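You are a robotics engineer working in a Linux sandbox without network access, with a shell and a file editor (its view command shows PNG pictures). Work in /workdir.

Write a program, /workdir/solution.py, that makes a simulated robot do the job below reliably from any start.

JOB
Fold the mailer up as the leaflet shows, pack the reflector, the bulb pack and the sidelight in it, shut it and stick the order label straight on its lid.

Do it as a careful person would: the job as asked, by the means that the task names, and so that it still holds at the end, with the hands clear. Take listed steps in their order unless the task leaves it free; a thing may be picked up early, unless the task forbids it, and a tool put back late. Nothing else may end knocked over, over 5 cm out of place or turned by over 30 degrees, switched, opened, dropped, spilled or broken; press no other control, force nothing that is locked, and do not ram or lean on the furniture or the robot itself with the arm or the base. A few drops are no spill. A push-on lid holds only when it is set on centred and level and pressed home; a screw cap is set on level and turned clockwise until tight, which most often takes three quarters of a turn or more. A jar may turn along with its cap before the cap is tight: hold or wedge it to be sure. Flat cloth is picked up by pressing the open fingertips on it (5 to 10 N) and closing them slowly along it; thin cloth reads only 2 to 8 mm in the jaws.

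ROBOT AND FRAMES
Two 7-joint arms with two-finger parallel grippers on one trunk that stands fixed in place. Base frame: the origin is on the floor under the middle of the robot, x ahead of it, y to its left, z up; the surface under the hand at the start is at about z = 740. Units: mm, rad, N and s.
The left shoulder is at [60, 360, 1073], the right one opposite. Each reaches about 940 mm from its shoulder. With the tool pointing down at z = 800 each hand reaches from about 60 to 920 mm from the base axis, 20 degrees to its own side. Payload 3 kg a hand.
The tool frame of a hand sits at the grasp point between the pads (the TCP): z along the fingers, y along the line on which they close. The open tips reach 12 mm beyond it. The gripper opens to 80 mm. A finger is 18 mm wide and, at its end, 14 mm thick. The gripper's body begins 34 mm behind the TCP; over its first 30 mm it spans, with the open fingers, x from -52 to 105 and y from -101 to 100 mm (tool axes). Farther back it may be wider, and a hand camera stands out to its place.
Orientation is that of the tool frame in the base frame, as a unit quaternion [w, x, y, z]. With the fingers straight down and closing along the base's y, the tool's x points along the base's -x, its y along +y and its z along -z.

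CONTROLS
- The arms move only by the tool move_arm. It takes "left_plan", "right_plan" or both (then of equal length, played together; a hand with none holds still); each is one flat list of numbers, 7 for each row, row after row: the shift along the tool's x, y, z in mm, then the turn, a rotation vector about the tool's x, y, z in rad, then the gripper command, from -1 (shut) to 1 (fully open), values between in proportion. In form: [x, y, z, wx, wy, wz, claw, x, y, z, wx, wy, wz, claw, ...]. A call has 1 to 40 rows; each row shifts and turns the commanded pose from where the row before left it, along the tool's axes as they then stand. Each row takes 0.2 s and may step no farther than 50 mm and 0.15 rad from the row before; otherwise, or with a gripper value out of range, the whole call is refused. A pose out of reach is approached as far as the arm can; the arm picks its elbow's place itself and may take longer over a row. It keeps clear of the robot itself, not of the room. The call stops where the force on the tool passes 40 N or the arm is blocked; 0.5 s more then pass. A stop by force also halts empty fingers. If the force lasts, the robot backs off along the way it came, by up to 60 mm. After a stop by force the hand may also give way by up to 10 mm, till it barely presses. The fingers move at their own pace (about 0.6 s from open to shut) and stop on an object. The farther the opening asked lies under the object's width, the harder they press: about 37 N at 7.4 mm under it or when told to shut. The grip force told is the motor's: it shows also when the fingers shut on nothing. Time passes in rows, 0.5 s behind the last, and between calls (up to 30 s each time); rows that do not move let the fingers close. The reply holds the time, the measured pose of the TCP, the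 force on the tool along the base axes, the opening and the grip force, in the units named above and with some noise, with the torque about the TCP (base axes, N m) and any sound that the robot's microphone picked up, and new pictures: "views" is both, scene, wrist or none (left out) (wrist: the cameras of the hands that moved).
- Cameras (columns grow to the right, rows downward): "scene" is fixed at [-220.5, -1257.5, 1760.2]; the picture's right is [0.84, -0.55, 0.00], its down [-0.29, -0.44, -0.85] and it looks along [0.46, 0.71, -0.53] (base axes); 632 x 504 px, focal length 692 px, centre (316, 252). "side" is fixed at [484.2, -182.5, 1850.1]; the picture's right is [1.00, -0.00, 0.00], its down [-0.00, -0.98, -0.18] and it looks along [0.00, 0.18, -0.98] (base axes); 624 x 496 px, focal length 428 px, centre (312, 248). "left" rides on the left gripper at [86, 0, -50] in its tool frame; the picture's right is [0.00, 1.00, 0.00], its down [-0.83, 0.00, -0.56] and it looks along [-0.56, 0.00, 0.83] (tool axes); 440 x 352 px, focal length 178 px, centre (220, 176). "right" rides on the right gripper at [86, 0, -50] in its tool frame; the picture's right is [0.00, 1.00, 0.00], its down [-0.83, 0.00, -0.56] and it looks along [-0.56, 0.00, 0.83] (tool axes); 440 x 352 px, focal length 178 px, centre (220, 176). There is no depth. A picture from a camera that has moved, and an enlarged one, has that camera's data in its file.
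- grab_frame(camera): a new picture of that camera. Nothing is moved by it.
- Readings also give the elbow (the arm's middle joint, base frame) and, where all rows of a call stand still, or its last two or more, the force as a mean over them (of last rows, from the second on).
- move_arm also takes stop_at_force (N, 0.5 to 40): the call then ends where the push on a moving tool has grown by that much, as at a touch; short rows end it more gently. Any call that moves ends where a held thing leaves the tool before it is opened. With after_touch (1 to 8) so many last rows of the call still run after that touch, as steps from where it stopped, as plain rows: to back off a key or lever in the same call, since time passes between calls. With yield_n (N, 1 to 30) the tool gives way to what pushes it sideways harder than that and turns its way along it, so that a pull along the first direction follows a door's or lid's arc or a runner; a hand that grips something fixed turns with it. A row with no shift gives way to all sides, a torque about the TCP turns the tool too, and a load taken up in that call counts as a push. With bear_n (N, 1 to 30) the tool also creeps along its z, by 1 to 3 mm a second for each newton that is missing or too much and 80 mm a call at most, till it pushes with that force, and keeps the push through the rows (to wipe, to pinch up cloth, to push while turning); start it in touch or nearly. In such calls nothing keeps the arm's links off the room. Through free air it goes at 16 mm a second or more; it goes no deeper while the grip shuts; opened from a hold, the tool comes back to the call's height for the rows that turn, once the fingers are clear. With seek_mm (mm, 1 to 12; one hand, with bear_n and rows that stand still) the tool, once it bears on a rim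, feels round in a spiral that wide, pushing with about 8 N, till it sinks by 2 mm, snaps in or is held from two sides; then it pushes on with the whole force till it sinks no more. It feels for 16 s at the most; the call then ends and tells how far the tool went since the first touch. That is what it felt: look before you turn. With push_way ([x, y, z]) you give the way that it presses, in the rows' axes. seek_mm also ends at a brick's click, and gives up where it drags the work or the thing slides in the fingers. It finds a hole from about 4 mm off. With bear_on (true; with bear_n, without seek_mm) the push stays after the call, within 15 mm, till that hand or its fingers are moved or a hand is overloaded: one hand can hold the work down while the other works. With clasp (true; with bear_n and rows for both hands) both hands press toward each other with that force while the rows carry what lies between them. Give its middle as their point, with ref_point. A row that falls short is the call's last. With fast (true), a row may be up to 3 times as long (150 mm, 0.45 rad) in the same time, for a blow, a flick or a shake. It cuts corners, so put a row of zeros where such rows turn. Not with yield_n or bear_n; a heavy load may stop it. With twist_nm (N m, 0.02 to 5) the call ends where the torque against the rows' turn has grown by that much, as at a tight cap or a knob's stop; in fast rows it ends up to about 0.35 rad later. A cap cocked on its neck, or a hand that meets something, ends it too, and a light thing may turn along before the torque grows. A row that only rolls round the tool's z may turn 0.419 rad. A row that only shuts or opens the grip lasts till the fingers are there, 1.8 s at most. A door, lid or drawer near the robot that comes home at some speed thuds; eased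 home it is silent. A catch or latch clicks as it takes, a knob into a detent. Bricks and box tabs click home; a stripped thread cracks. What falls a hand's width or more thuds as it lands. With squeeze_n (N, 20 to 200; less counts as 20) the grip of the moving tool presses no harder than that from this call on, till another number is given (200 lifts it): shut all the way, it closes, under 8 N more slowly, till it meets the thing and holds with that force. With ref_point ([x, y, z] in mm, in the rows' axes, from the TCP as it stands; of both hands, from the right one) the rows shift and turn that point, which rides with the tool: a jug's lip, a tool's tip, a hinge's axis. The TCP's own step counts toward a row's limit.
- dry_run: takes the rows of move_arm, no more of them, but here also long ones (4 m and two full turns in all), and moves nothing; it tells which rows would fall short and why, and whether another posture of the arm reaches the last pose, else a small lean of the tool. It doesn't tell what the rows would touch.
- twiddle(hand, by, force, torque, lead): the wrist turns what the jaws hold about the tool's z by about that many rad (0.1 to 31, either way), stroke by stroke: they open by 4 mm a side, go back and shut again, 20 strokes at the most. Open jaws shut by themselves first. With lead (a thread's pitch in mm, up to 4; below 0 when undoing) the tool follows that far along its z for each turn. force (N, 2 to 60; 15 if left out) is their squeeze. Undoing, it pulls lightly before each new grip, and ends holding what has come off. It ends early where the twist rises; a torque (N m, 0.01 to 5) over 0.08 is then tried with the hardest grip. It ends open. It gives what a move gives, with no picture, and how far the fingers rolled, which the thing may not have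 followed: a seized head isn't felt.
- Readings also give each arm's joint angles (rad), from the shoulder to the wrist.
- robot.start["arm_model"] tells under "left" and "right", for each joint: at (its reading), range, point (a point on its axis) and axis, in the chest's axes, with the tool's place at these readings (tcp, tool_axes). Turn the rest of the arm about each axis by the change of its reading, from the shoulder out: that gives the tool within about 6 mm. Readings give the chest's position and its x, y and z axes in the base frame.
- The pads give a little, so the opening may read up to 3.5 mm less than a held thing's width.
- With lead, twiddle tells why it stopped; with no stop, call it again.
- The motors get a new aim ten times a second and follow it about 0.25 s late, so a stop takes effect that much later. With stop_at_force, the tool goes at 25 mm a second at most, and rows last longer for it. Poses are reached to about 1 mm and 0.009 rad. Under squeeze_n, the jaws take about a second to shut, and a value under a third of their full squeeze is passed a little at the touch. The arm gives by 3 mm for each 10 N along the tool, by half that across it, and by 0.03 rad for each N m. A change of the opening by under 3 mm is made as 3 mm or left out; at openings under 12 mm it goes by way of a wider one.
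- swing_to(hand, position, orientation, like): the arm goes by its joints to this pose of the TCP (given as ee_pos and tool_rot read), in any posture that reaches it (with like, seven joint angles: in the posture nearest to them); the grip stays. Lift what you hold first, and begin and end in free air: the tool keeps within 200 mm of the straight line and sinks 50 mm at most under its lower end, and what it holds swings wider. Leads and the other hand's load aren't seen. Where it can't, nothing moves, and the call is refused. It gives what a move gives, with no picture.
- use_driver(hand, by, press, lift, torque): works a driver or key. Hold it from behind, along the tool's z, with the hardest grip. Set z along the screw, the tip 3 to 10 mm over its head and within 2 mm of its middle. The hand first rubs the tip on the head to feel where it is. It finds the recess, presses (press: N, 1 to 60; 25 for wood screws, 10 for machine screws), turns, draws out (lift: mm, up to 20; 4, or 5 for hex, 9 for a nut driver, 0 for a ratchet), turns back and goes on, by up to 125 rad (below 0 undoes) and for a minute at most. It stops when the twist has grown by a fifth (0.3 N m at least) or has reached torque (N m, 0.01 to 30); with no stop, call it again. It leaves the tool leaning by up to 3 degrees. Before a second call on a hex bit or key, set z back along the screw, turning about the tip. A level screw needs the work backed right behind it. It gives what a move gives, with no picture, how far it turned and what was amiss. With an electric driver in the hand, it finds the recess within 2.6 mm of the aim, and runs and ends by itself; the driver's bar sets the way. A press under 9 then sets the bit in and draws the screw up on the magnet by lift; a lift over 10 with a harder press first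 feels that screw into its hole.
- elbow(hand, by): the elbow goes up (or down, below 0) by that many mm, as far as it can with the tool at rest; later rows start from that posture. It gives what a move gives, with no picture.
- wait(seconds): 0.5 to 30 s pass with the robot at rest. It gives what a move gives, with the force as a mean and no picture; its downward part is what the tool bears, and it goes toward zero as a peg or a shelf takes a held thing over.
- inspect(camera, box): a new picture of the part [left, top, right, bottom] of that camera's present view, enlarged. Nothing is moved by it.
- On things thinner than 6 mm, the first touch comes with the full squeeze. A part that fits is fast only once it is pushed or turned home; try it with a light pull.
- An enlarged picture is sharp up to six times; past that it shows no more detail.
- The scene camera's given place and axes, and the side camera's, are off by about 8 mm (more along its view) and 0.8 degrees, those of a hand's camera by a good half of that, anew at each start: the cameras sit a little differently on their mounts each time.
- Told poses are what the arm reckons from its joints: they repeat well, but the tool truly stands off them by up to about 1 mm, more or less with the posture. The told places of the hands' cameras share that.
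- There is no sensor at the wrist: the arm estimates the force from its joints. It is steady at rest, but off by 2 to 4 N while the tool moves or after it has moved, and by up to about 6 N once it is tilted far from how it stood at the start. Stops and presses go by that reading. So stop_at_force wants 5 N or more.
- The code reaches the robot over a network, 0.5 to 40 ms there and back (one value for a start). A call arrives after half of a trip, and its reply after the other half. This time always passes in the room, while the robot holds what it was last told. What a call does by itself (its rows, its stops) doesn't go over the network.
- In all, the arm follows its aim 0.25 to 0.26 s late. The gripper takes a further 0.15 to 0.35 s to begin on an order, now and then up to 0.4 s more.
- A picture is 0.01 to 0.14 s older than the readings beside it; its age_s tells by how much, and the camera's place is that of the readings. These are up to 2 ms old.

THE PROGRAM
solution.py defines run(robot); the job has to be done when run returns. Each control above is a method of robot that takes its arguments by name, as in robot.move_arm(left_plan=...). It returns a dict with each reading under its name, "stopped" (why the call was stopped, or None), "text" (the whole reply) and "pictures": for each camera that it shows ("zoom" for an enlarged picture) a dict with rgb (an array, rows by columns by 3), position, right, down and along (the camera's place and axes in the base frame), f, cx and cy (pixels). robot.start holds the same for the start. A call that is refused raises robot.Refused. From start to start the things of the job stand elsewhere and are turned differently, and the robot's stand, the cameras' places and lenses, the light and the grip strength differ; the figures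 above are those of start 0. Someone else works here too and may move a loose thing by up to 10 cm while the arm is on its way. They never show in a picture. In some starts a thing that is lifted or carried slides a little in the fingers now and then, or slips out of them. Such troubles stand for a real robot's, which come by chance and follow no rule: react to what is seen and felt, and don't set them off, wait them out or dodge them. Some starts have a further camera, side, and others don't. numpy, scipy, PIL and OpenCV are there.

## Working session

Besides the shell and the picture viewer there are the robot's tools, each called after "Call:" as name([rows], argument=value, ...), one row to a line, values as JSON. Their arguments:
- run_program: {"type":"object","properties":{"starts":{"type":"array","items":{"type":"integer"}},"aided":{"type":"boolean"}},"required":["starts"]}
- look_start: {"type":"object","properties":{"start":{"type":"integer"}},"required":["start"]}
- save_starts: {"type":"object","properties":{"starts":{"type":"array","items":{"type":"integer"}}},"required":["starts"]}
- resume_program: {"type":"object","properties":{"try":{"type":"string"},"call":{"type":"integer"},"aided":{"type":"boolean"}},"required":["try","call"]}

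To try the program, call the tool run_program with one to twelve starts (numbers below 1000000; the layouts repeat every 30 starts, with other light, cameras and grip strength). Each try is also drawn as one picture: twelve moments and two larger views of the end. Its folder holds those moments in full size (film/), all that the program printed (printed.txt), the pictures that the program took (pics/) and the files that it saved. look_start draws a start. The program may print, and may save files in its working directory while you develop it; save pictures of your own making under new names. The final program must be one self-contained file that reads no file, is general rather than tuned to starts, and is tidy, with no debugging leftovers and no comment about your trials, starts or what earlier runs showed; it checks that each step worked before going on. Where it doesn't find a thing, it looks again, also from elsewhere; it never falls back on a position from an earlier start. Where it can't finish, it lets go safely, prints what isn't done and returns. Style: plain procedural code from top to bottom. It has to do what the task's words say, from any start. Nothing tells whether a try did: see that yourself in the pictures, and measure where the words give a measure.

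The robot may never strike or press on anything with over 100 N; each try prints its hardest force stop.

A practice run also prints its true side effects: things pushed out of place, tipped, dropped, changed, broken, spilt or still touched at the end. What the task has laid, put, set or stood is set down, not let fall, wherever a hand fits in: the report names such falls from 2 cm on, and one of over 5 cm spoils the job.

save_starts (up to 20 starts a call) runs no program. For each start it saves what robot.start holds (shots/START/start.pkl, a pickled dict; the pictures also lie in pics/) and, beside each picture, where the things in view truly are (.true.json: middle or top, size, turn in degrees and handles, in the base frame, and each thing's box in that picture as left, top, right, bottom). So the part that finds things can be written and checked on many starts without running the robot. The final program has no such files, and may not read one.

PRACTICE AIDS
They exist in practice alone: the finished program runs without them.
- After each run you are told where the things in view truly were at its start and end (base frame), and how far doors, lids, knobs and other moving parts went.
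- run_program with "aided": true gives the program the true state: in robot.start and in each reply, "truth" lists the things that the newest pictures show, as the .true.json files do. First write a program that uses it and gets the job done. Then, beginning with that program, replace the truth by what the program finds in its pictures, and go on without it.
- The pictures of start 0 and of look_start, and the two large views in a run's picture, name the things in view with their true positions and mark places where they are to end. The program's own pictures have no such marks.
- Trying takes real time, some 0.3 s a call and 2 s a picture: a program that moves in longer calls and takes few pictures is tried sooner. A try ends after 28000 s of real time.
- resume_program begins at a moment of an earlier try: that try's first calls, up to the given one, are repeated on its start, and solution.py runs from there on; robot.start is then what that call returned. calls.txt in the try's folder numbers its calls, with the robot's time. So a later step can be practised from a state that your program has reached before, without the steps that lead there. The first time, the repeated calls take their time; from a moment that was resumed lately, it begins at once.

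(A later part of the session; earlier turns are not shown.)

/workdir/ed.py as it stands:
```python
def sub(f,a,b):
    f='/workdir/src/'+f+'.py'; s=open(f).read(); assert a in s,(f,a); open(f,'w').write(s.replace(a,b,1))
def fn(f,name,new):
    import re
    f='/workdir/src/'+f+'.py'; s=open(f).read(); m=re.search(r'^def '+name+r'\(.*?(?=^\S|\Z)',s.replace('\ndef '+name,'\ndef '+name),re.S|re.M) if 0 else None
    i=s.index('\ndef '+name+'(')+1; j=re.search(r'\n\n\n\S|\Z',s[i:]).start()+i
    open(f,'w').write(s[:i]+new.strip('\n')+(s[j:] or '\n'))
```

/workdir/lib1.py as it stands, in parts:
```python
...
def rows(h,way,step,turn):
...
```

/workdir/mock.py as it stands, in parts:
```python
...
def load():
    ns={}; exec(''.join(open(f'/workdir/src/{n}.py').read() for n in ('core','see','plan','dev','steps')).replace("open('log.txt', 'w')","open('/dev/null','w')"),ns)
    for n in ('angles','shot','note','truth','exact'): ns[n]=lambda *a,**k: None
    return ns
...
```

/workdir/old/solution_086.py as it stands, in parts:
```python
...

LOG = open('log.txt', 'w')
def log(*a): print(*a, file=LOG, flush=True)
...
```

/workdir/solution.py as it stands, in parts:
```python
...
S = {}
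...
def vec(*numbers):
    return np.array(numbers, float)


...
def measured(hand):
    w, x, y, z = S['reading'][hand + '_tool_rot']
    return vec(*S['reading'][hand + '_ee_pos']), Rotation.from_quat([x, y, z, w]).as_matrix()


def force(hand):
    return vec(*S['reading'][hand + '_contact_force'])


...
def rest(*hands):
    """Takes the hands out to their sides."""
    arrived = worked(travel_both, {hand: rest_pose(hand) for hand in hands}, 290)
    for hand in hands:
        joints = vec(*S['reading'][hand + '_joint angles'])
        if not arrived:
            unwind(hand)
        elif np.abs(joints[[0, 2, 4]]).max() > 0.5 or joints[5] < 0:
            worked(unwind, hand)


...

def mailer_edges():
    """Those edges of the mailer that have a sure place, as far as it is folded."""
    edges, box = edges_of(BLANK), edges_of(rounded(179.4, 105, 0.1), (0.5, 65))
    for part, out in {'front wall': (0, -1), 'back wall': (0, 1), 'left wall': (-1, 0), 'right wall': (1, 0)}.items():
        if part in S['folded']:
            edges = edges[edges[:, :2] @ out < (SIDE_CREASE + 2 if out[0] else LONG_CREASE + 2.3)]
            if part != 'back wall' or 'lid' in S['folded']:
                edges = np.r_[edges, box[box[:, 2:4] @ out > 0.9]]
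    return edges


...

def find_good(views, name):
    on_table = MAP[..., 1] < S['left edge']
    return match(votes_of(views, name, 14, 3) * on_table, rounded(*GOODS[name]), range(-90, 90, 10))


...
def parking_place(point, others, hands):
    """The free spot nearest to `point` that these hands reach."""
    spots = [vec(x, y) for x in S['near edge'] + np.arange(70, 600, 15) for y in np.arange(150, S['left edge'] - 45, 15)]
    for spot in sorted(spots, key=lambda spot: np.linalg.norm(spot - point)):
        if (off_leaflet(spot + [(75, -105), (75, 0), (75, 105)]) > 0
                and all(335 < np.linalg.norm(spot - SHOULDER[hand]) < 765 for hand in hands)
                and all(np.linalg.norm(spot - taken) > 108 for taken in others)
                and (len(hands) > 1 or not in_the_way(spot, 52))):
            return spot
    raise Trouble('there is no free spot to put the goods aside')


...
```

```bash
    """The grip across a thing that lies at `place`; the hand leans a little at the limits of its reach."""
    out = place[:2] - SHOULDER[hand]
    lean = (np.clip(np.linalg.norm(out), 325, 772) - np.linalg.norm(out)) / 4.3
    R = attitude(wrap(place[2], 150 * SIDE[hand], 180), lean, heading(out))
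    return lifted(placed((8, 0), (*place[:2], heading(R[:, 0]))), z + 5) - 12 * R[:, 2], R, opening


def hand_for(place):
    return 'left' if np.linalg.norm(place[:2] - SHOULDER['left']) > 295 and place[1] > -150 else 'right'


def holds(hand, name):
    return abs(width(hand) - GOODS[name][1]) < 6


def take_good(hand, name):
    """Looks at the thing from close by and grips it; False if it has been moved or isn't in the fingers then."""
    place = S['goods'][name]
    travel(hand, over_good(hand, place, 65, 80), 110)
    order('wait', seconds=0.5)
    seen, share = refine([snapshot(hand)], name, good_edges(name), place, (14, 6, 3))
    log(f"  {name}#{S['n']}", seen.round(1), (seen - place).round(1), round(share, 2))  # DEV
    S['goods'][name] = seen if share > 0.45 else search_good(hand, name)
    if share <= 0.45 or np.linalg.norm(seen[:2] - place[:2]) > 15:
        return False
    if worked(move, hand, [over_good(hand, seen, z, GOODS[name][1] + 25) for z in (50, 30, 15, 6, 0)]):
        grip(hand, 0)
    else:
        move(hand, [shifted(S['aim'][hand], (0, 0, 50))])
    log('   width', width(hand))  # DEV
    if holds(hand, name):
        return True
    grip(hand, 80)
    return False


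def sits_well(hand, name):
    """Is the thing still in the fingers as it was taken?"""
    view, (p, R) = snapshot(hand), measured(hand)
    upright = attitude(0) @ R.T
    view.update(position=upright @ (view['position'] - p) + vec(0, 0, TABLE + 17), axes=upright @ view['axes'])
    place, share = refine([view], name, good_edges(name), (-8, 0, 0), (24, 10, 4))
    log(f"   in hand#{S['n']}", name, place.round(1), round(share, 2), width(hand))  # DEV
    return bool(holds(hand, name) and share > 0.2 and abs(place[0] + 7) < 4.5 and abs(place[2]) < 5)


def set_down(hand, name, spot):
    """Carries the thing low over the table to `spot` and lets go of it there; searches for it if it has slipped out."""
    move(hand, way_over(hand, over_good(hand, spot, 19, 0), 36), step=30)
    S['goods'][name] = spot
    if holds(hand, name):
        worked(move, hand, [over_good(hand, spot, 0.5, 0)], step=6, jolts=0)
        grip(hand, GOODS[name][1] + 25)
    else:
        S['goods'][name] = search_good(hand, name)


def put_aside(name):
    """Moves the thing to a free spot from which the left hand can take it."""
    hand = hand_for(S['goods'][name])
    if hand == 'right':
        travel('left', (vec(430, 640, TABLE + 300), attitude(180), 80), 300)
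    others = [place[:2] for other_name, place in S['goods'].items() if other_name != name]
    spot = vec(*parking_place(S['goods'][name][:2], others, {hand, 'left'}), 0)
    if take_good(hand, name):
        set_down(hand, name, spot)
    rest(hand)


def make_room():
    """Puts aside those of the goods that the folding would touch."""
    choose_places()
    log(S['crosswise'], S['facing'])  # DEV
    for _ in range(12):
        names = [name for name, place in S['goods'].items() if in_the_way(place[:2]) or hand_for(place) == 'right']
        if not names:
            return
        put_aside(max(names, key=lambda name: S['goods'][name][1]))
    raise Trouble('the goods could not be put aside')


# ------------------------------------------------------------------------------------------------- moving the mailer

def slide_blank(clasp, places):
    """Clasps the flat blank between the fingertips of both hands and slides it through the places."""
    def hands_at(steps):
        return {hand: [clasp_poses(place, clasp, gap, table[hand] + 1.7)[hand] for place, gap in steps]
                for hand in HANDS}

    def off_hand(place):
        return np.linalg.norm(clasp_poses(place, clasp, 0, 0)['left'][0] - S['aim']['left'][0])

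    travel_both(clasp_poses(places[0], clasp, 7, 10), 120)
    table = feel_table(clasp_poses(places[0], clasp, 7, 0))
    move_both(hands_at([(places[0], 6), (places[0], 0)]), step=2.5)
    halves = [place for a, b in zip(places, places[1:]) for place in ((a + b) / 2, b)]
    worked(move_both, hands_at([(place, 0) for place in halves + places[-1:]]), jolts=0)
    S['mailer'] = min(halves + places, key=off_hand)
    apart = S['aim']['left'][0] - S['aim']['right'][0]
    out = vec(*apart[:2], 0) / np.linalg.norm(apart)
    move_both({hand: [shifted(S['aim'][hand], out * gap * SIDE[hand] + (0, 0, z))
                      for gap, z in ((2, 0.3), (5, 1.5), (7, 8), (7, 90))] for hand in HANDS})


def lay_crosswise():
    """Slides and turns the flat blank, stroke by stroke, till its front faces the robot's right."""
    for _ in range(14):
        look_at_mailer(aside=False)
        S['mailer'][2] = yaw = wrap(S['mailer'][2])
        if abs(yaw) < 4 and np.abs(S['mailer'][:2] - S['crosswise'][:2]).max() < 8:
            rest(*HANDS)
            return
        stroke = next_stroke(yaw) or next_stroke(yaw - 360 * np.sign(yaw))
        if not stroke:
            raise Trouble('there is no room to turn the blank')
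        log('stroke', stroke[0], stroke[1][0].round(), stroke[1][-1].round())  # DEV
        slide_blank(*stroke)
    raise Trouble('the blank could not be laid crosswise')


def wall_grip(hand, opening, z=45.0, y=0.0, tilt=0.0, aside=25.0):
    """The hold on the front wall; the hand stands and leans `aside`, and `tilt` lifts the far end of the mailer."""
    edge = vec(SIDE_CREASE, 0, 0)
    point = edge + rot_y(tilt) @ (vec(30 + aside, y - LONG_CREASE - 2, z) - edge)
    return on_mailer(point, rot_y(tilt) @ rot_x(2.6) @ attitude(0, aside, 0), opening, side=-SIDE[hand])


def take_front_wall(hand, aside=25.0):
    def at(opening, y):
        return wall_grip(hand, opening, y=y, aside=aside)

    travel(hand, backed(at(40, -30), 40), 250)
    move(hand, [backed(at(40, -3), 35), at(40, -3), at(0, -1), at(0, -1), at(0, 0)], step=15)
    if not 1 < width(hand) < 7:
        raise Trouble('the front wall is not in the fingers')


def let_go_front_wall(hand):
    pose = shifted(S['aim'][hand], (0, 0, 0), 30)
    clear = backed(pose, 32)
    move(hand, [pose] * 4 + [clear, shifted(clear, rot_z(S['mailer'][2]) @ (0, -30, 15))], step=15)


def drag_mailer(hand, goal):
    """Slides the mailer by its front wall to the place `goal`."""
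    take_front_wall(hand, 0)
    start = vec(*S['mailer'])
    n = int(max(np.linalg.norm(goal[:2] - start[:2]) / 15, abs(goal[2] - start[2]) / 5)) + 1
    way = []
    for t in np.arange(n + 1) / n:
        S['mailer'] = start + (goal - start) * t
        way.append(wall_grip(hand, 0, 46.5, aside=0))
    move(hand, way + [wall_grip(hand, 0, 44, aside=0)])
    let_go_front_wall(hand)


def bring_to(place):
    """Slides the mailer to `place`, unless it stands there."""
    for _ in range(3):
        if np.abs(S['mailer'][:2] - place[:2]).max() < 20 and abs(S['mailer'][2] - place[2]) < 8:
            return
        drag_mailer('left', place)
        look_at_mailer()
    raise Trouble('the mailer could not be slid to its place')


# ------------------------------------------------------------------------------------------ the front and back walls

def press_down(hand, point, R, opening):
    """Presses the fingertips on the card at `point`, which holds the mailer on the table."""
    lowest = vec(-6 * np.sign(round(R[2, 0], 2)), 0, 9)
    touch = on_mailer((*point, 6), R, opening, lowest)
    travel(hand, shifted(touch, (0, 0, 8)))
    free = force(hand)
    move(hand, [shifted(touch, (0, 0, -4))], step=2)
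    press(hand, 14, free)
    if measured(hand)[0][2] < touch[0][2] - 8:
        raise Trouble('the card gives way under the fingers')


def finger_corner(R, inward):
    """The outer tip corner of that open finger which stands toward `inward`, in tool axes."""
    return vec(0, 53.5 * np.sign(R[:, 1] @ vec(*inward)), 12)


def front_wall():
    """One hand holds the floor down; a fingertip of the other pushes on the wall's edge and takes it up and over."""
    def at(y, z, lean=0.0):
        R = attitude(180, lean, 270)
        return on_mailer((-50, y, z), R, 80, finger_corner(R, (0, 1, 0)))

    lay_crosswise()
    press_down('left', (25, 26), attitude(270, 42, 90), 50)
    travel('right', at(-120, 8))
    table = feel_table({'right': at(-120, 0)})['right']
    move('right', [at(-119, table + 1), at(-111.5, table + 0.6)], step=1.5)
    arc = along([(3, 60.5, 0), (60, 60, 0), (100, 59.5, 12), (125, 61, 14), (147, 62.5, 14)], 4)
    move('right', [at(-LONG_CREASE - r * cos(a) + 1.2 * sin(a), 1.5 + r * sin(a) - 1.2 * cos(a), lean)
                   for a, r, lean in arc])
    angles()  # DEV
    order('wait', seconds=CREASING_TIME)
    move('right', [at(-10, 60, 14), at(-60, 80, 8), at(-90, 90)], step=15)
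    withdraw('left')
    return is_folded('front wall', (-60, -30, 30, 60), (-68,), (3,))


def lift_flap_edge():
    """Creases the tuck flap a little, so that the fingers can get under it."""
    def at(y, z):
        return on_mailer((40, y, z), attitude(180), 80, finger_corner(attitude(180), (0, -1, 0)))

    press_down('right', (0, 150), attitude(230, 24, 230), 66)
    travel('left', at(277, 8))
    table = feel_table({'left': at(277, 0)})['left']
    move('left', [at(275, table + 1), at(267, table + 0.6)], step=1.5)
    move('left', [at(FLAP_CREASE + 53 * cos(a) + 1.2 * sin(a), 1.5 + 53 * sin(a) - 1.2 * cos(a))
                  for a in range(4, 53, 4)])
    angles()  # DEV
    order('wait', seconds=3)
    move('left', [at(265, 44), at(285, 42), at(320, 50)], step=8)
    raised = shifted(S['aim']['right'], (0, 0, 12))
    move('right', [raised, backed(raised, 50)])
    withdraw('right')


def raise_back_wall():
    """One hand holds the near side wall on the table; the other slides in under the lid and pushes the wall over."""
    def under(x, y, z, lean):
        return on_mailer((x, y, z), attitude(90, lean, 90), 12, (-9, 0, 12))

    inward = np.clip(S['near edge'] + 198 - S['mailer'][0], 0, 35)
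    press_down('right', (inward - 188, 0), attitude(180, 0.8 * inward, 180), 66)
    travel('left', under(-30, 286, 12, 22))
    move('left', [under(-30, 277, 9, 24), under(-30, 260, 9, 24)], step=6)
    lift = along([(0, 260, 9, 24), (2, 257, 18, 33), (5, 251, 36, 43), (8, 243, 56, 52), (11, 232, 70, 58)], 1)
    slide = along([(0, 232, 70, 58), (9, 202, 74, 61), (18, 180, 87, 68), (27, 158, 94, 72), (36, 136, 90, 70),
                   (45, 112, 80, 64), (54, 90, 68, 58), (60, 74, 61, 53)], 1)
    arc = along([(72, 60, 50), (85, 56, 44), (100, 55, 33), (120, 55, 22), (143, 55, 12)], 4)
    way_in = [under(-30, *row[1:]) for row in lift]
    way_in += [under(-55 + 22 * abs((k + 1) % 6 - 3), y, z, lean) for k, y, z, lean in slide]
    way_over_floor = [under(0, LONG_CREASE + r * cos(a), r * sin(a), lean) for a, r, lean in arc]
    move('left', way_in + way_over_floor)
    angles()  # DEV
    order('wait', seconds=CREASING_TIME)
    move('left', way_over_floor[::-2])
    angles()  # DEV
    withdraw('right')
    withdraw('left', 280, (0, 50, 40))


def back_wall():
    bring_to(S['crosswise'])
    lift_flap_edge()
    raise_back_wall()
    return is_folded('back wall', (-50, 0, 50), (150, 190), (3,))


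# --------------------------------------------------------------------------------------- the ears and the side walls

def fold_front_ear(hand):
    """Sweeps one finger round the ear's crease; `a` is the ear's angle."""
    def at(a, z=26.0):
        off = 1.5 + 9 * abs(cos(a)) + 6.75 * abs(sin(a))
        r = np.interp(a, (0, 60, 100, 155), (36, 36, 41, 34))
        point = (85 + r * cos(a) + off * sin(a), -LONG_CREASE + r * sin(a) - off * cos(a), z)
        R = attitude(270)
        return on_mailer(point, R, 80, vec(0, 46.75 * np.sign(R[:, 1] @ vec(-1, 0, 0)), 12), -SIDE[hand])

    travel(hand, at(-35, 80), 130)
    move(hand, [at(a) for a in range(-35, 156, 10)], step=20)
    angles()  # DEV
    order('wait', seconds=CREASING_TIME)
    move(hand, [at(140), at(125), at(110), at(95), at(95, 90)], step=20)
    angles()  # DEV


def fold_back_ear(hand):
    """Sweeps one finger round the ear's crease, with the hand leant clear of the lid."""
    # The ear's angle, the camera's heading, the lean (x, y) and the fingertip (X, Y, Z).
    sweep = [(-10, 1, 36, -8, 124, 86, 36), (15, -8, 38, -3, 127, 63, 38), (40, -16, 41, 2, 119, 39, 41),
             (65, -50, 40, -13, 108, 30, 41), (90, -83, 40, -29, 92, 29, 41), (125, -100, 46, -31, 72, 26, 42),
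             (158, -98, 37, -32, 57, 36, 38)]
    way = [on_mailer(row[4:], leant(*row[1:4]), 63, (0, -38.25, 12), -SIDE[hand]) for row in along(sweep, 5)]
    travel(hand, shifted(way[0], (0, SIDE[hand] * 70, 10), 80), 200)
    move(hand, [shifted(way[0], (0, 0, 0), 80)], step=20)
    move(hand, way, step=20)
    angles()  # DEV
    order('wait', seconds=CREASING_TIME)
    move(hand, way[-1:18:-2])
    angles()  # DEV
    withdraw(hand, 200)


def ears(hand):
    """Turns in both ears on this hand's side, while the other hand holds the front wall."""
    bring_to(S['facing'])
    take_front_wall(other(hand))
    fold_front_ear(hand)
    fold_back_ear(hand)
    look_from({hand: on_mailer((150, 0, 180), attitude(0), 80, side=-SIDE[hand])})
    turned_in = all(is_bare((105, 115, 125), (y,), (35, 42), -SIDE[hand]) for y in (-54, 54))
    let_go_front_wall(other(hand))
    look_at_mailer()
    return turned_in


def curl_side_wall(hand):
    """Gets under the side wall while the other hand tilts the mailer, and ends astride the upright outer wall."""
    def at(x, z, camera, lean, opening):
        R = rot_x(8 * (camera - 180) / 90) @ attitude(camera, lean, 0)
        return on_mailer((x, -8, z), R, opening, (0, opening / 2, 12), -SIDE[hand])

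    holder = other(hand)
    travel(hand, at(245, 20, 180, 48, 0), 240)
    move(holder, [wall_grip(holder, 0, tilt=7)], turn=0.03)
    angles()  # DEV
    move(hand, [at(235, 11, 180, 48, 0), at(202, 11, 180, 48, 0)], step=12)
    move_both({hand: [at(202 - k, 11 + 5.5 * k, 180, 49, 0) for k in range(1, 6)],
               holder: [wall_grip(holder, 0, 45 - 0.4 * k, tilt=7 - 1.4 * k) for k in range(1, 6)]})
    angles()  # DEV
    curl = along([(0, 197, 38, 180, 50, 0), (4, 178, 64, 180, 50, 0), (8, 157, 84, 200, 50, 0),
                  (14, 135, 93, 240, 50, 0), (19, 110, 96, 270, 50, 0), (23, 90, 99, 270, 50, 49),
                  (27, 59, 93, 270, 50, 49)], 1)
    move(hand, [at(*row[1:]) for row in curl])


def push_lid_upright(hand):
    """Pushes the back wall upright by the flap, so that its ears pass under the tops of the side walls."""
    def at(y, z):
        return on_mailer((28, y, z), attitude(0, 40, 0), 0, side=-SIDE[hand])

    travel(hand, at(185, 240), 250)
    move(hand, [at(185, 172), at(150, 178), at(100, 186), at(60, 188), at(44, 188)], step=12)
    angles()  # DEV


def fold_side_wall(hand):
    """Rolls the hand upright astride the outer wall, which turns the inner wall down into the box."""
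    def astride(x, z, lean, opening):
        return on_mailer((x, -8, z), rot_x(8) @ attitude(270, lean, 0), opening, (0, -opening / 2, 12), -SIDE[hand])

    roll = along([(0, 55, 50, 49), (6, 42, 35, 45), (11, 37, 20, 38), (15, 32, 8, 30.5), (18, 29, 0, 23)], 1)
    roll = [astride(90.3, *row[1:]) for row in roll]
    creased_already = is_bare((195, 210), (-30, 0, 30), (3,), -SIDE[hand])
    if creased_already:
        travel(hand, astride(200, 46, 50, 49), 240)
        move(hand, [astride(x, z, 50, 49) for x, z in ((160, 42), (123, 42), (106, 50))] + roll[:10], step=6)
        roll = roll[10:]
    else:
        curl_side_wall(hand)
    angles()  # DEV
    let_go_front_wall(other(hand))
    push_lid_upright(other(hand))
    move(hand, roll[:-5])
    order('wait', seconds=5)
    move(hand, roll[-5:])


def lock_side_wall(hand):
    """Clamps the two layers and rocks the hand inward, which levers the tab into its slot; the palm presses it home."""
    def at(z, lean, opening):
        return on_mailer((85, -8, z), rot_x(8) @ attitude(270, lean, 0), opening, (0, 0, 0), -SIDE[hand])

    clicks = S['clicks']
    move(hand, [at(41, -3, 26), at(40, -8, 27)] + [at(40, -8, 0)] * 3)
    move(hand, [at(40, 0, 0)], turn=0.04)
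    grip(hand, 15)
    grip(hand, 0)
    tab(hand, 'shut')  # DEV
    if width(hand) < 5:
        raise Trouble('the side wall is not in the fingers')
    move(hand, [at(38.5, -17, 0)], turn=0.03)
    tab(hand, 'pried')  # DEV
    grip(hand, 18)
    move(hand, [at(38, 0, 15), at(36, 0, 14), at(33, 0, 14), at(29, 0, 14)])
    tab(hand, 'home')  # DEV
    return S['clicks'] > clicks or measured(hand)[0][2] < TABLE + 34.4


def side_wall(hand):
    """Folds the double wall on this hand's side over its ears and locks it."""
    holder = other(hand)
    bring_to(S['facing'])
    take_front_wall(holder)
    fold_side_wall(hand)
    locked = any(lock_side_wall(hand) for _ in range(4))
    move(hand, [shifted(backed(S['aim'][hand], 70), (0, 0, 0), 22)], step=15)
    move(holder, [shifted(S['aim'][holder], (20, 0, 70))])
    withdraw(holder, 260)
    withdraw(hand, 250, (0, 60 * SIDE[hand], 10))
    return is_folded(hand + ' wall', (115, 150), (-30, 0, 30), (3,), -SIDE[hand]) and locked


# ----------------------------------------------------------------------------------------------------------- packing

# Where the fingertips let go of each thing (X, Y, Z), and how the hand leans there to clear the side walls.
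BERTHS = {'reflector': (-44.5, 2.5, 18.5, 17), 'bulb pack': (38, 4, 18, -12), 'sidelight': (-6, 4, 24, 0)}


def put_in(name):
    """Carries the thing low to the mailer, over its wall and down into it; sets it down again if it has slid."""
    def at(x, y, z, lean=0.0, opening=0):
        return on_mailer((x, y - 8, z), rot_x(7) @ rot_y(lean) @ attitude(270), opening)

    x, y, z, lean = BERTHS[name]
    beside = at(-270, -15, 26)
    travel('left', beside, 38)
    if sits_well('left', name):
        travel('left', at(x, -18, 88, lean), 100)
        opening = width('left') + 8
        way_down = [at(x, y, 82, lean), at(x, y, z + 22, lean)]
        if sits_well('left', name) and worked(move, 'left', way_down, step=20, jolts=0):
            lower('left', at(x, y, z, lean))
            angles()  # DEV
            let_go = [shifted(S['aim']['left'], (0, 0, 0), opening)] * 3
            move('left', let_go + [at(x, y, 80, lean, opening), at(x, -25, 92, lean, opening)], step=20)
            goods()  # DEV
            travel('left', at(-270, -25, 92, 0, 80), 104)
            S['goods'][name] = vec(*placed((x, y), S['mailer']), 0)
            S['goods'][name] = search_good('left', name)
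            return
        travel('left', beside, 115)
    set_down('left', name, vec(*placed((-270, -15), S['mailer']), 0))


def pack(name):
    """Takes the thing and puts it in, till it is seen in the box."""
    for _ in range(8):
        if take_good('left', name):
            look_at_mailer(['right'])
            put_in(name)
        rest('left')
        from_middle = placed(S['goods'][name][:2] - S['mailer'][:2], (0, 0, -S['mailer'][2]))
        log(f"  packed#{S['n']}", name, from_middle.round())  # DEV
        if np.all(np.abs(from_middle) < (80, 50)):
            return True
    return False


# ---------------------------------------------------------------------------------------------------------- shutting

SIDEWAYS = attitude(180, 77, 0)


def hold_box(hand):
    """Presses the fingertips on the top of the side wall."""
    touch = on_mailer((86, -10, BOX_HEIGHT), SIDEWAYS, 44, (-9, 0, 12), -SIDE[hand])
    travel(hand, shifted(touch, (0, 35 * SIDE[hand], 12)), 130)
    move(hand, [shifted(touch, (0, 0, 5))] * 2, step=12)
    free = force(hand)
    move(hand, [shifted(touch, (0, 0, -2.5))], step=2.5)
    press(hand, 12, free)


def let_go_box(hand):
    pose = S['aim'][hand]
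    move(hand, [shifted(pose, (0, y * SIDE[hand], z)) for y, z in ((0, 5), (8, 10), (70, 30))], step=20)


def fold_wing(hand):
    """Sweeps one finger round the crease of the upright lid's wing, `r` from it; `a` is the wing's angle."""
    def at(a, r, opening):
        corner = (opening / 2 + 13.5 * (a < 90)) * np.sign(SIDEWAYS[:, 1] @ vec(0, -1, 0))
        point = (77.2 + r * cos(a) + 1.5 * sin(a), 54 - r * sin(a) + 1.5 * cos(a), 98)
        return on_mailer(point, SIDEWAYS, opening, (0, corner, 12), -SIDE[hand])

    to_square = along([(-25, 36, 40), (85, 36, 40)], 10)
    beyond = along([(95, 24, 40), (115, 30, 34), (135, 32, 26), (155, 32, 16.5)], 5)
    travel(hand, shifted(at(*to_square[0]), (0, 50 * SIDE[hand], 10)), 130)
    move(hand, [at(*row) for row in to_square], step=20)
    move(hand, [at(*row) for row in beyond])
    angles()  # DEV
    order('wait', seconds=CREASING_TIME)
    way_back = [at(a, r, opening + 6) for a, r, opening in beyond[::-2]]
    move(hand, way_back + [backed(at(*beyond[0][:2], 46), 50)], step=15)
    angles()  # DEV


def wing(hand):
    hold_box(other(hand))
    fold_wing(hand)
    let_go_box(other(hand))
    look_at_mailer()
    return is_bare((100, 110, 120), (54,), (110, 130), -SIDE[hand])


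def over_lid(hand, y, z, lean, opening, depth=12):
    """The hand astride lid and flap, with the point `depth` of its rear finger's face at (y, z)."""
    return on_mailer((12, y, z), rot_x(lean) @ attitude(0), opening, (0, -opening / 2, depth), -SIDE[hand])


def fold_flap(hand):
    """Presses the flap over with the palm, while the fingers keep it from slipping away."""
    travel(hand, over_lid(hand, 85, 240, 0, 80), 250)
    down = ((85, 222, 80), (72, 205, 80), (58, 180, 80), (54, 167, 80), (54, 167, 63))
    move(hand, [over_lid(hand, y, z, 0, opening, -34) for y, z, opening in down], step=8)
    angles()  # DEV
    tilt = [over_lid(hand, 53.5, 166.5, lean, 63, -34) for lean in range(6, 31, 6)]
    move(hand, tilt)
    angles()  # DEV
    order('wait', seconds=CREASING_TIME)
    move(hand, tilt[::-1] + [over_lid(hand, 55, 170, 0, 80, -34)])
    angles()  # DEV


def shut_lid(hand):
    """Brings the lid down with the flap tucked in behind the front wall, and presses it home."""
    hinge, opening = vec(LONG_CREASE, 64.5), 44

    def tuck(lid, flap):
        """The front fingertip on the flap and the rear one just over the lid, at these angles of the two."""
        tip = placed((1, 30), (0, 99.7, flap))
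        lean = max(0, lid - np.degrees(np.arccos((2 - tip[0]) / opening)))
        y, z = placed(tip, (*hinge, lid)) + opening * vec(cos(lean), sin(lean))
        return over_lid(hand, y, z, lean, opening)

    def push(lid, lean):
        """The rear fingertip on the lid."""
        return over_lid(hand, *placed((1, 60), (*hinge, lid)), lean, opening)

    move(hand, [shifted(S['aim'][hand], (0, 0, 62))] + [shifted(tuck(0, 70), (0, 0, 12))] * 2, step=20)
    for part in ([(0, 70), (10, 88), (34, 96)], [(34, 96), (50, 113)], [(50, 113), (58, 113), (66, 109)]):
        move(hand, [tuck(*row) for row in along(part, 2.5)])
        angles()  # DEV
    move(hand, [push(*row) for row in along([(67, 19), (72, 12), (78, 2), (87, -8)], 1.5)])
    angles()  # DEV
    for depth in (0, 1.5, 3):
        move(hand, [shifted(push(90, -8), (0, 0, -depth))], step=2)
    angles()  # DEV
    move(hand, [shifted(push(90, -8), (0, 0, 60))], step=5)
    angles()  # DEV


def shut():
    hold_box('left')
    fold_flap('right')
    shut_lid('right')
    let_go_box('left')
    return is_folded('lid', (-76, 76), (-30, -10, 10), (85, 91))


# --------------------------------------------------------------------------------------------------------- the label

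def label_grip(opening, shift=(0, 0, 0), lean=59.0):
    """The pinch on the near right corner of the label."""
    turn = rot_z(S['label'][2])
    R = turn @ attitude(270, lean, 0)
    return lifted(S['label'][:2], LABEL_HEIGHT) + turn @ (vec(22, -19, 0) + shift) - 12 * R[:, 2], R, opening


def look_at_label():
    """Measures the label on its feeder from close by, and looks around for it if it isn't there."""
    for _ in range(3):
        travel('right', label_grip(80, (0, 10, 85), 25), 200)
        order('wait', seconds=0.5)
        place, share = refine([snapshot('right')], 'label', LABEL_EDGES, S['label'], (14, 6, 3))
        log(f"  label#{S['n']}", place.round(1), (place - S['label']).round(1), round(share, 2))  # DEV
        if share > 0.6:
            return place
        place, quality = find_label(look_around(['right'])[:2])
        if quality < 0.5 or np.linalg.norm(place[:2] - S['label'][:2]) > 130:
            break
        S['label'] = place
    raise Trouble('the label is not on its feeder')


def take_label():
    """Pinches the free edge of the label and peels it off its feeder."""
    S['label'] = look_at_label()
    move('right', [label_grip(30, (50, 0, 60), 45), label_grip(30, (35, 0, 4))], step=20)
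    move('right', [label_grip(30)], step=8)
    move('right', [label_grip(0, (0, 0, z)) for z in (0, 0, 1, 2, 3, 3, 3)])
    move('right', [label_grip(0, (0, 0, 15)), label_grip(0, (0, 0, 60))], step=4)
    lab()  # DEV


def look_at_held_label(wanted):
    """The place of the label that hangs over the lid near `wanted`; it slopes down from the fingers."""
    edges = edges_of(LABEL * (cos(35), 1), (103, 103))
    edges[:, 4:] += edges[:, :1] * sin(35) / cos(35)
    for y in (-29, 0):
        views = look_from({'left': on_mailer((-35, y, 275), attitude(180), 80)})
        seen, share = refine(views, 'label', edges, wanted, (16, 8, 4, 2))
        log('  held label', (seen - wanted).round(1), round(share, 2))  # DEV
        if share > 0.3:
            return seen
    raise Trouble('the label is not in the fingers')


def stick_label():
    """Lays the label's free end on the lid and pins it there, lets go of the other end and presses it all down."""
    def held(x, z, opening=0):
        """The pinch over the lid, corrected for how the label hangs in it."""
        p, R, _ = on_mailer((x, -19, BOX_HEIGHT + z), attitude(270, 59, 0), opening)
        turn = rot_z(wanted[2] - seen[2])
        return turn @ (p - vec(*seen[:2], 0)) + vec(*wanted[:2], 0), turn @ R, opening

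    def on_lid(x, z, opening=12):
        return on_mailer((x, 0, BOX_HEIGHT + z), attitude(180, 25, 180), opening, (9, 0, 12))

    # Held by one corner, the label turns a little as it drops flat, so it is laid on turned the other way.
    seen = wanted = vec(*placed((12, -0.5), S['mailer']), S['mailer'][2] - 1.6)
    travel('right', held(31.5, 50), 140)
    seen = look_at_held_label(wanted)
    lab()  # DEV
    move('left', [on_mailer((-150, 0, 200), attitude(180, 25, 180), 12)])
    move('right', [held(31.5, 50), held(32, 35), held(35.5, 26), held(38, 19)], step=3)
    travel('left', on_lid(-9, 20), 100)
    move('left', [on_lid(-9, 4), on_lid(-9, -2)], step=4)
    lab()  # DEV
    move('right', [held(38, 19, 13)] * 4)
    move('right', [held(57, 22, 13), held(82, 34, 13)], step=4)
    withdraw('right', 150)
    for x in (-9, 10, 30, 50):
        move('left', [shifted(S['aim']['left'], (0, 0, 14))] + [on_lid(x, z, 22) for z in (12, 12, 3, -2)], step=10)
    lab()  # DEV
    withdraw('left', 150)


def label():
    take_label()
    look_at_mailer(['left'], aside=False)
    stick_label()
    look_at_mailer()
    wanted = vec(*placed((20, 0), S['mailer']), S['mailer'][2])
    place, share = refine(S['views'], 'label', edges_of(LABEL, (64, 64)), wanted, (14, 6, 3))
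    log('  label fit', (place - wanted).round(1), round(share, 2))  # DEV
    return bool(share > 0.3 and abs(place[2] - wanted[2]) < 6)


# ----------------------------------------------------------------------------------------------------------- the job

STAGES = [
    ('finding the things', survey),
    ('making room', make_room),
    ('the front wall', front_wall),
    ('the back wall', back_wall),
    ('the right ears', ears, 'right'),
    ('the left ears', ears, 'left'),
    ('the left side wall', side_wall, 'left'),
    ('the right side wall', side_wall, 'right'),
    ('packing the reflector', pack, 'reflector'),
    ('packing the bulb pack', pack, 'bulb pack'),
    ('packing the sidelight', pack, 'sidelight'),
    ('the left wing', wing, 'left'),
    ('the right wing', wing, 'right'),
    ('shutting the lid', shut),
    ('the label', label),
]


def get_clear():
    """Sets down what is carried, lets go, draws the hands out of the work and takes them aside."""
    for hand in sorted(HANDS, key=lambda hand: -S['aim'][hand][0][2]):
        p, R, opening = S['aim'][hand]
        if opening == 0 and width(hand) > 25:
            worked(lower, hand, (vec(p[0], p[1], max(TABLE + 17, p[2] - 195)), R, 0))
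        worked(grip, hand, max(opening, width(hand) + 15))
        if p[2] < TABLE + 240:
            worked(move, hand, [backed(S['aim'][hand], 60)], step=15)
        worked(withdraw, hand, 280)
    rest(*HANDS)


def tried(stage, *arguments):
    """Does a stage; where it fails, clears the hands, looks anew and does it again."""
    for _ in range(3):
        if worked(stage, *arguments):
            return True
        log('FAILED', stage.__name__, arguments); angles()  # DEV
        if not any(worked(get_clear) for _ in range(2)):
            break
        if stage is not survey and not worked(look_at_mailer):
            break
    return False


def run(robot):
    np.seterr(all='ignore')
    S.update({'robot': robot, 'reading': robot.start, 'clicks': 0, 'folded': set(), 'mailer': np.zeros(3),
              'left edge': 640, 'grey': {}, 'mount': {hand: np.zeros(6) for hand in HANDS}})
    S['aim'] = {hand: (*measured(hand), width(hand)) for hand in HANDS}
    begin(robot); S['quiet'] = 1  # DEV
    for done, (name, *stage) in enumerate(STAGES):
        if not tried(*stage):
            print('Not done:', ', '.join(left_over[0] for left_over in STAGES[done:]))
            return
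        print('Done:', name)
        log('STAGE', name, True); angles(); save(name)  # DEV
E
cat src/a1.py src/a2.py > src/all.py; rm src/a1.py src/a2.py
mkdir -p old/parts; for n in core see plan look move_things steps job; do mv src/$n.py old/parts/; done
sed -i "s/S\['table'\]/TABLE/g" src/dev.py; : > src/main.py
cat > mk.sh <<'E'
# dev build: master + logging + optional resume main
cd /workdir; cat src/all.py src/dev.py src/main.py > solution.py
E
cat > final.sh <<'E'
# final build: master without the log lines
cd /workdir; grep -v '  # DEV$' src/all.py > solution.py; python3 -c "import solution"; awk 'length>120{print FILENAME": "FNR": "length}' solution.py; wc -l solution.py
E
sh final.sh; python3 -m pyflakes solution.py 2>&1 | head
```

```text
solution.py: 694: 121
1415 solution.py
python3.13: No module named pyflakes
```

```bash
cd /workdir; python3 - <<'E'
from ed import *
sub('all',"""    spots = [vec(x, y) for x in S['near edge'] + np.arange(70, 600, 15) for y in np.arange(150, S['left edge'] - 45, 15)]
""","""    spots = [vec(S['near edge'] + x, y) for x in range(70, 600, 15) for y in np.arange(150, S['left edge'] - 45, 15)]
""")
E
sh final.sh; cat > tmp/diff.py <<'E'
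import numpy as np, pickle, glob, re, sys
from scipy.spatial.transform import Rotation as Ro
np.seterr(all='ignore')
class Bot:
    class Refused(Exception): pass
    def __init__(s):
        s.P={h:[np.array([490.,340*k,1030]),np.diag([-1.,1,-1]),80.] for h,k in(('left',1),('right',-1))}; s.rows=[]; s.hold=4; s.start=s.rd()
    def rd(s):
        r=dict(text='click',stopped=None)
        for h,(p,R,w) in s.P.items():
            r.update({h+'_ee_pos':list(p),h+'_tool_rot':list(np.roll(Ro.from_matrix(R).as_quat(),1)),h+'_width':max(w,s.hold),h+'_contact_force':[0,0,0],h+'_joint angles':[0.1]*7})
        return r
    def move_arm(s,**k):
        for h in s.P:
            for r in np.reshape(k.get(h+'_plan',[]),(-1,7)):
                assert np.linalg.norm(r[:3])<=50 and np.linalg.norm(r[3:6])<=.15
                p,R,w=s.P[h]; s.P[h]=[p+R@r[:3],R@Ro.from_rotvec(r[3:6]).as_matrix(),40*r[6]+40]; s.rows.append((h,np.r_[s.P[h][0],100*s.P[h][1].ravel(),s.P[h][2]]))
        return s.rd()
    def wait(s,seconds): s.rows.append(('left',np.full(13,float(seconds)))); return s.rd()
def go(file,old):
    ns={}; exec(open(file).read().replace("open('log.txt', 'w')","open('/dev/null','w')"),ns); S=ns['S']; b=Bot()
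    S.update(pickle.load(open(sorted(glob.glob('runs/086_start48/state_*.pkl'),key=lambda f:int(re.findall(r'\d+',f)[-1]))[0],'rb')))
    S.update({'near edge':S['near'],'left edge':S['end']},robot=b,reading=b.start,aided=False); S['aim']={h:(*ns['measured'](h),80) for h in b.P}
    ns['snapshot']=lambda h:None; ns['refine']=lambda v,n,e,p,*a:(np.array(p,float),1.); ns['is_bare']=lambda xs,*a:xs[0]!=195
    ns['sits_well']=ns['holds']=lambda *a:True; ns['find_good']=lambda v,n:(S['goods'][n],1.)
    out={}
    for name,stage,*a in ns['STAGES'][1:]:
        b.hold=6; r=stage(*a); out[name]=(r,b.rows); b.rows=[]
    return out
A,B=go('old/solution_086.py',1),go('solution.py',0)
for k in A:
    d=[]
    for h in('left','right'):
        a,b=([r for g,r in X[k][1] if g==h] for X in(A,B)); d.append((len(a),len(b),round(float(np.abs(np.array(a)-np.array(b)).max()),3) if len(a)==len(b) and a else None))
    print(k,A[k][0],B[k][0],d)
E
python3 tmp/diff.py
cat > tmp/diffv.py <<'E'
import numpy as np, pickle, glob, re
np.seterr(all='ignore'); np.set_printoptions(precision=2,suppress=True,linewidth=200)
ns={}; exec(open('solution.py').read(),ns); S=ns['S']
old={}; exec(open('old/solution_086.py').read().replace("open('log.txt', 'w')","open('/dev/null','w')"),old)
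fs=sorted(glob.glob('runs/086_start48/state_*.pkl'),key=lambda f:int(re.findall(r'\d+',f)[-1]))
for f in fs[2::3]:
    st=pickle.load(open(f,'rb')); S.update(st); S.update({'near edge':S['near'],'left edge':S['end']}); old['S'].update(st)
    g=np.array(S['mailer'])+(3,2,1)
    print([n['refine'](S['views'],'card',n['mailer_edges'](),g) for n in(old,ns)],[n['find_good'](S['views'],'reflector') for n in(old,ns)])
E
python3 tmp/diffv.py | sed 's/array//g; s/np.float..//g' | cut -c1-220
```

```text
1415 solution.py
[(([488.81, -79.66,  -0.57]), (0.8569405099150141)), (([488.81, -79.66,  -0.57]), (0.8569405099150141))] [(([608., 268.,   0.]), (0.7493858)), (([608., 268.,   0.]), (0.7493858))]
[(([491.06,   4.6 , -89.1 ]), (0.997093023255814)), (([491.06,   4.6 , -89.1 ]), (0.997093023255814))] [(([612., 272.,   0.]), (0.7911548)), (([612., 272.,   0.]), (0.7911548))]
[(([496.75,   4.23, -88.79]), (0.9479166666666666)), (([496.75,   4.23, -88.79]), (0.9479166666666666))] [(([504.,  52.,   0.]), (0.8869779)), (([504.,  52.,   0.]), (0.8869779))]
[(([504.21,   5.39, -88.43]), (0.9479166666666666)), (([504.21,   5.39, -88.43]), (0.9479166666666666))] [(([508.,  52.,   0.]), (0.7297297)), (([508.,  52.,   0.]), (0.7297297))]
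[(([506.13,  11.87, -86.33]), (0.9857142857142858)), (([506.13,  11.87, -86.33]), (0.9857142857142858))] [(([716., 360., -90.]), (0.25552824)), (([716., 360., -90.]), (0.25552824))]Traceback (most recent call last):
  File "/workdir/tmp/diff.py", line 30, in <module>
    A,B=go('old/solution_086.py',1),go('solution.py',0)
        ~~^^^^^^^^^^^^^^^^^^^^^^^^^
  File "/workdir/tmp/diff.py", line 28, in go
    b.hold=6; r=stage(*a); out[name]=(r,b.rows); b.rows=[]
                ~~~~~^^^^
  File "<string>", line 860, in clear_the_way
  File "<string>", line 847, in put_aside
  File "<string>", line 797, in take_good
  File "<string>", line 185, in travel
  File "<string>", line 177, in travel_both
  File "<string>", line 129, in move_both
  File "<string>", line 612, in note
KeyError: 't'
```

```bash
cd /workdir; sed -i "s/    ns\['snapshot'\]=lambda h:None;/    ns['note']=ns['log']=lambda *a:None; ns['snapshot']=lambda h:None;/" tmp/diff.py; python3 tmp/diff.py
```

```text
Traceback (most recent call last):
  File "/workdir/tmp/diff.py", line 30, in <module>
    A,B=go('old/solution_086.py',1),go('solution.py',0)
        ~~^^^^^^^^^^^^^^^^^^^^^^^^^
  File "/workdir/tmp/diff.py", line 28, in go
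    b.hold=6; r=stage(*a); out[name]=(r,b.rows); b.rows=[]
                ~~~~~^^^^
  File "<string>", line 1341, in front_wall
  File "<string>", line 920, in fold_front_wall
  File "<string>", line 903, in press_down
Trouble: the card gives way under the fingers
```

```bash
cd /workdir; sed -i "s/ns\['note'\]=ns\['log'\]=/ns['note']=ns['log']=ns['press']=/" tmp/diff.py; python3 tmp/diff.py
```

```text
making room None None [(152, 152, 0.0), (0, 0, None)]
the front wall True True [(242, 242, 0.0), (280, 280, 0.0)]
the back wall True True [(215, 215, 0.0), (96, 96, 0.0)]
the right ears True True [(150, 150, 0.0), (190, 190, 0.0)]
the left ears True True [(165, 165, 0.0), (66, 66, 0.0)]
the left side wall True True [(147, 147, 0.0), (115, 115, 0.0)]
the right side wall True True [(116, 116, 0.0), (146, 146, 0.0)]
packing the reflector True True [(79, 79, 0.0), (17, 17, 0.0)]
packing the bulb pack True True [(86, 86, 0.0), (17, 17, 0.0)]
packing the sidelight True True [(84, 84, 0.0), (17, 17, 0.0)]
the left wing True True [(89, 89, 0.0), (63, 63, 0.0)]
the right wing True True [(64, 64, 0.0), (88, 88, 0.0)]
shutting the lid True True [(64, 64, 0.0), (146, 146, 0.0)]
the label True True [(108, 108, 0.0), (118, 118, 0.0)]
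```

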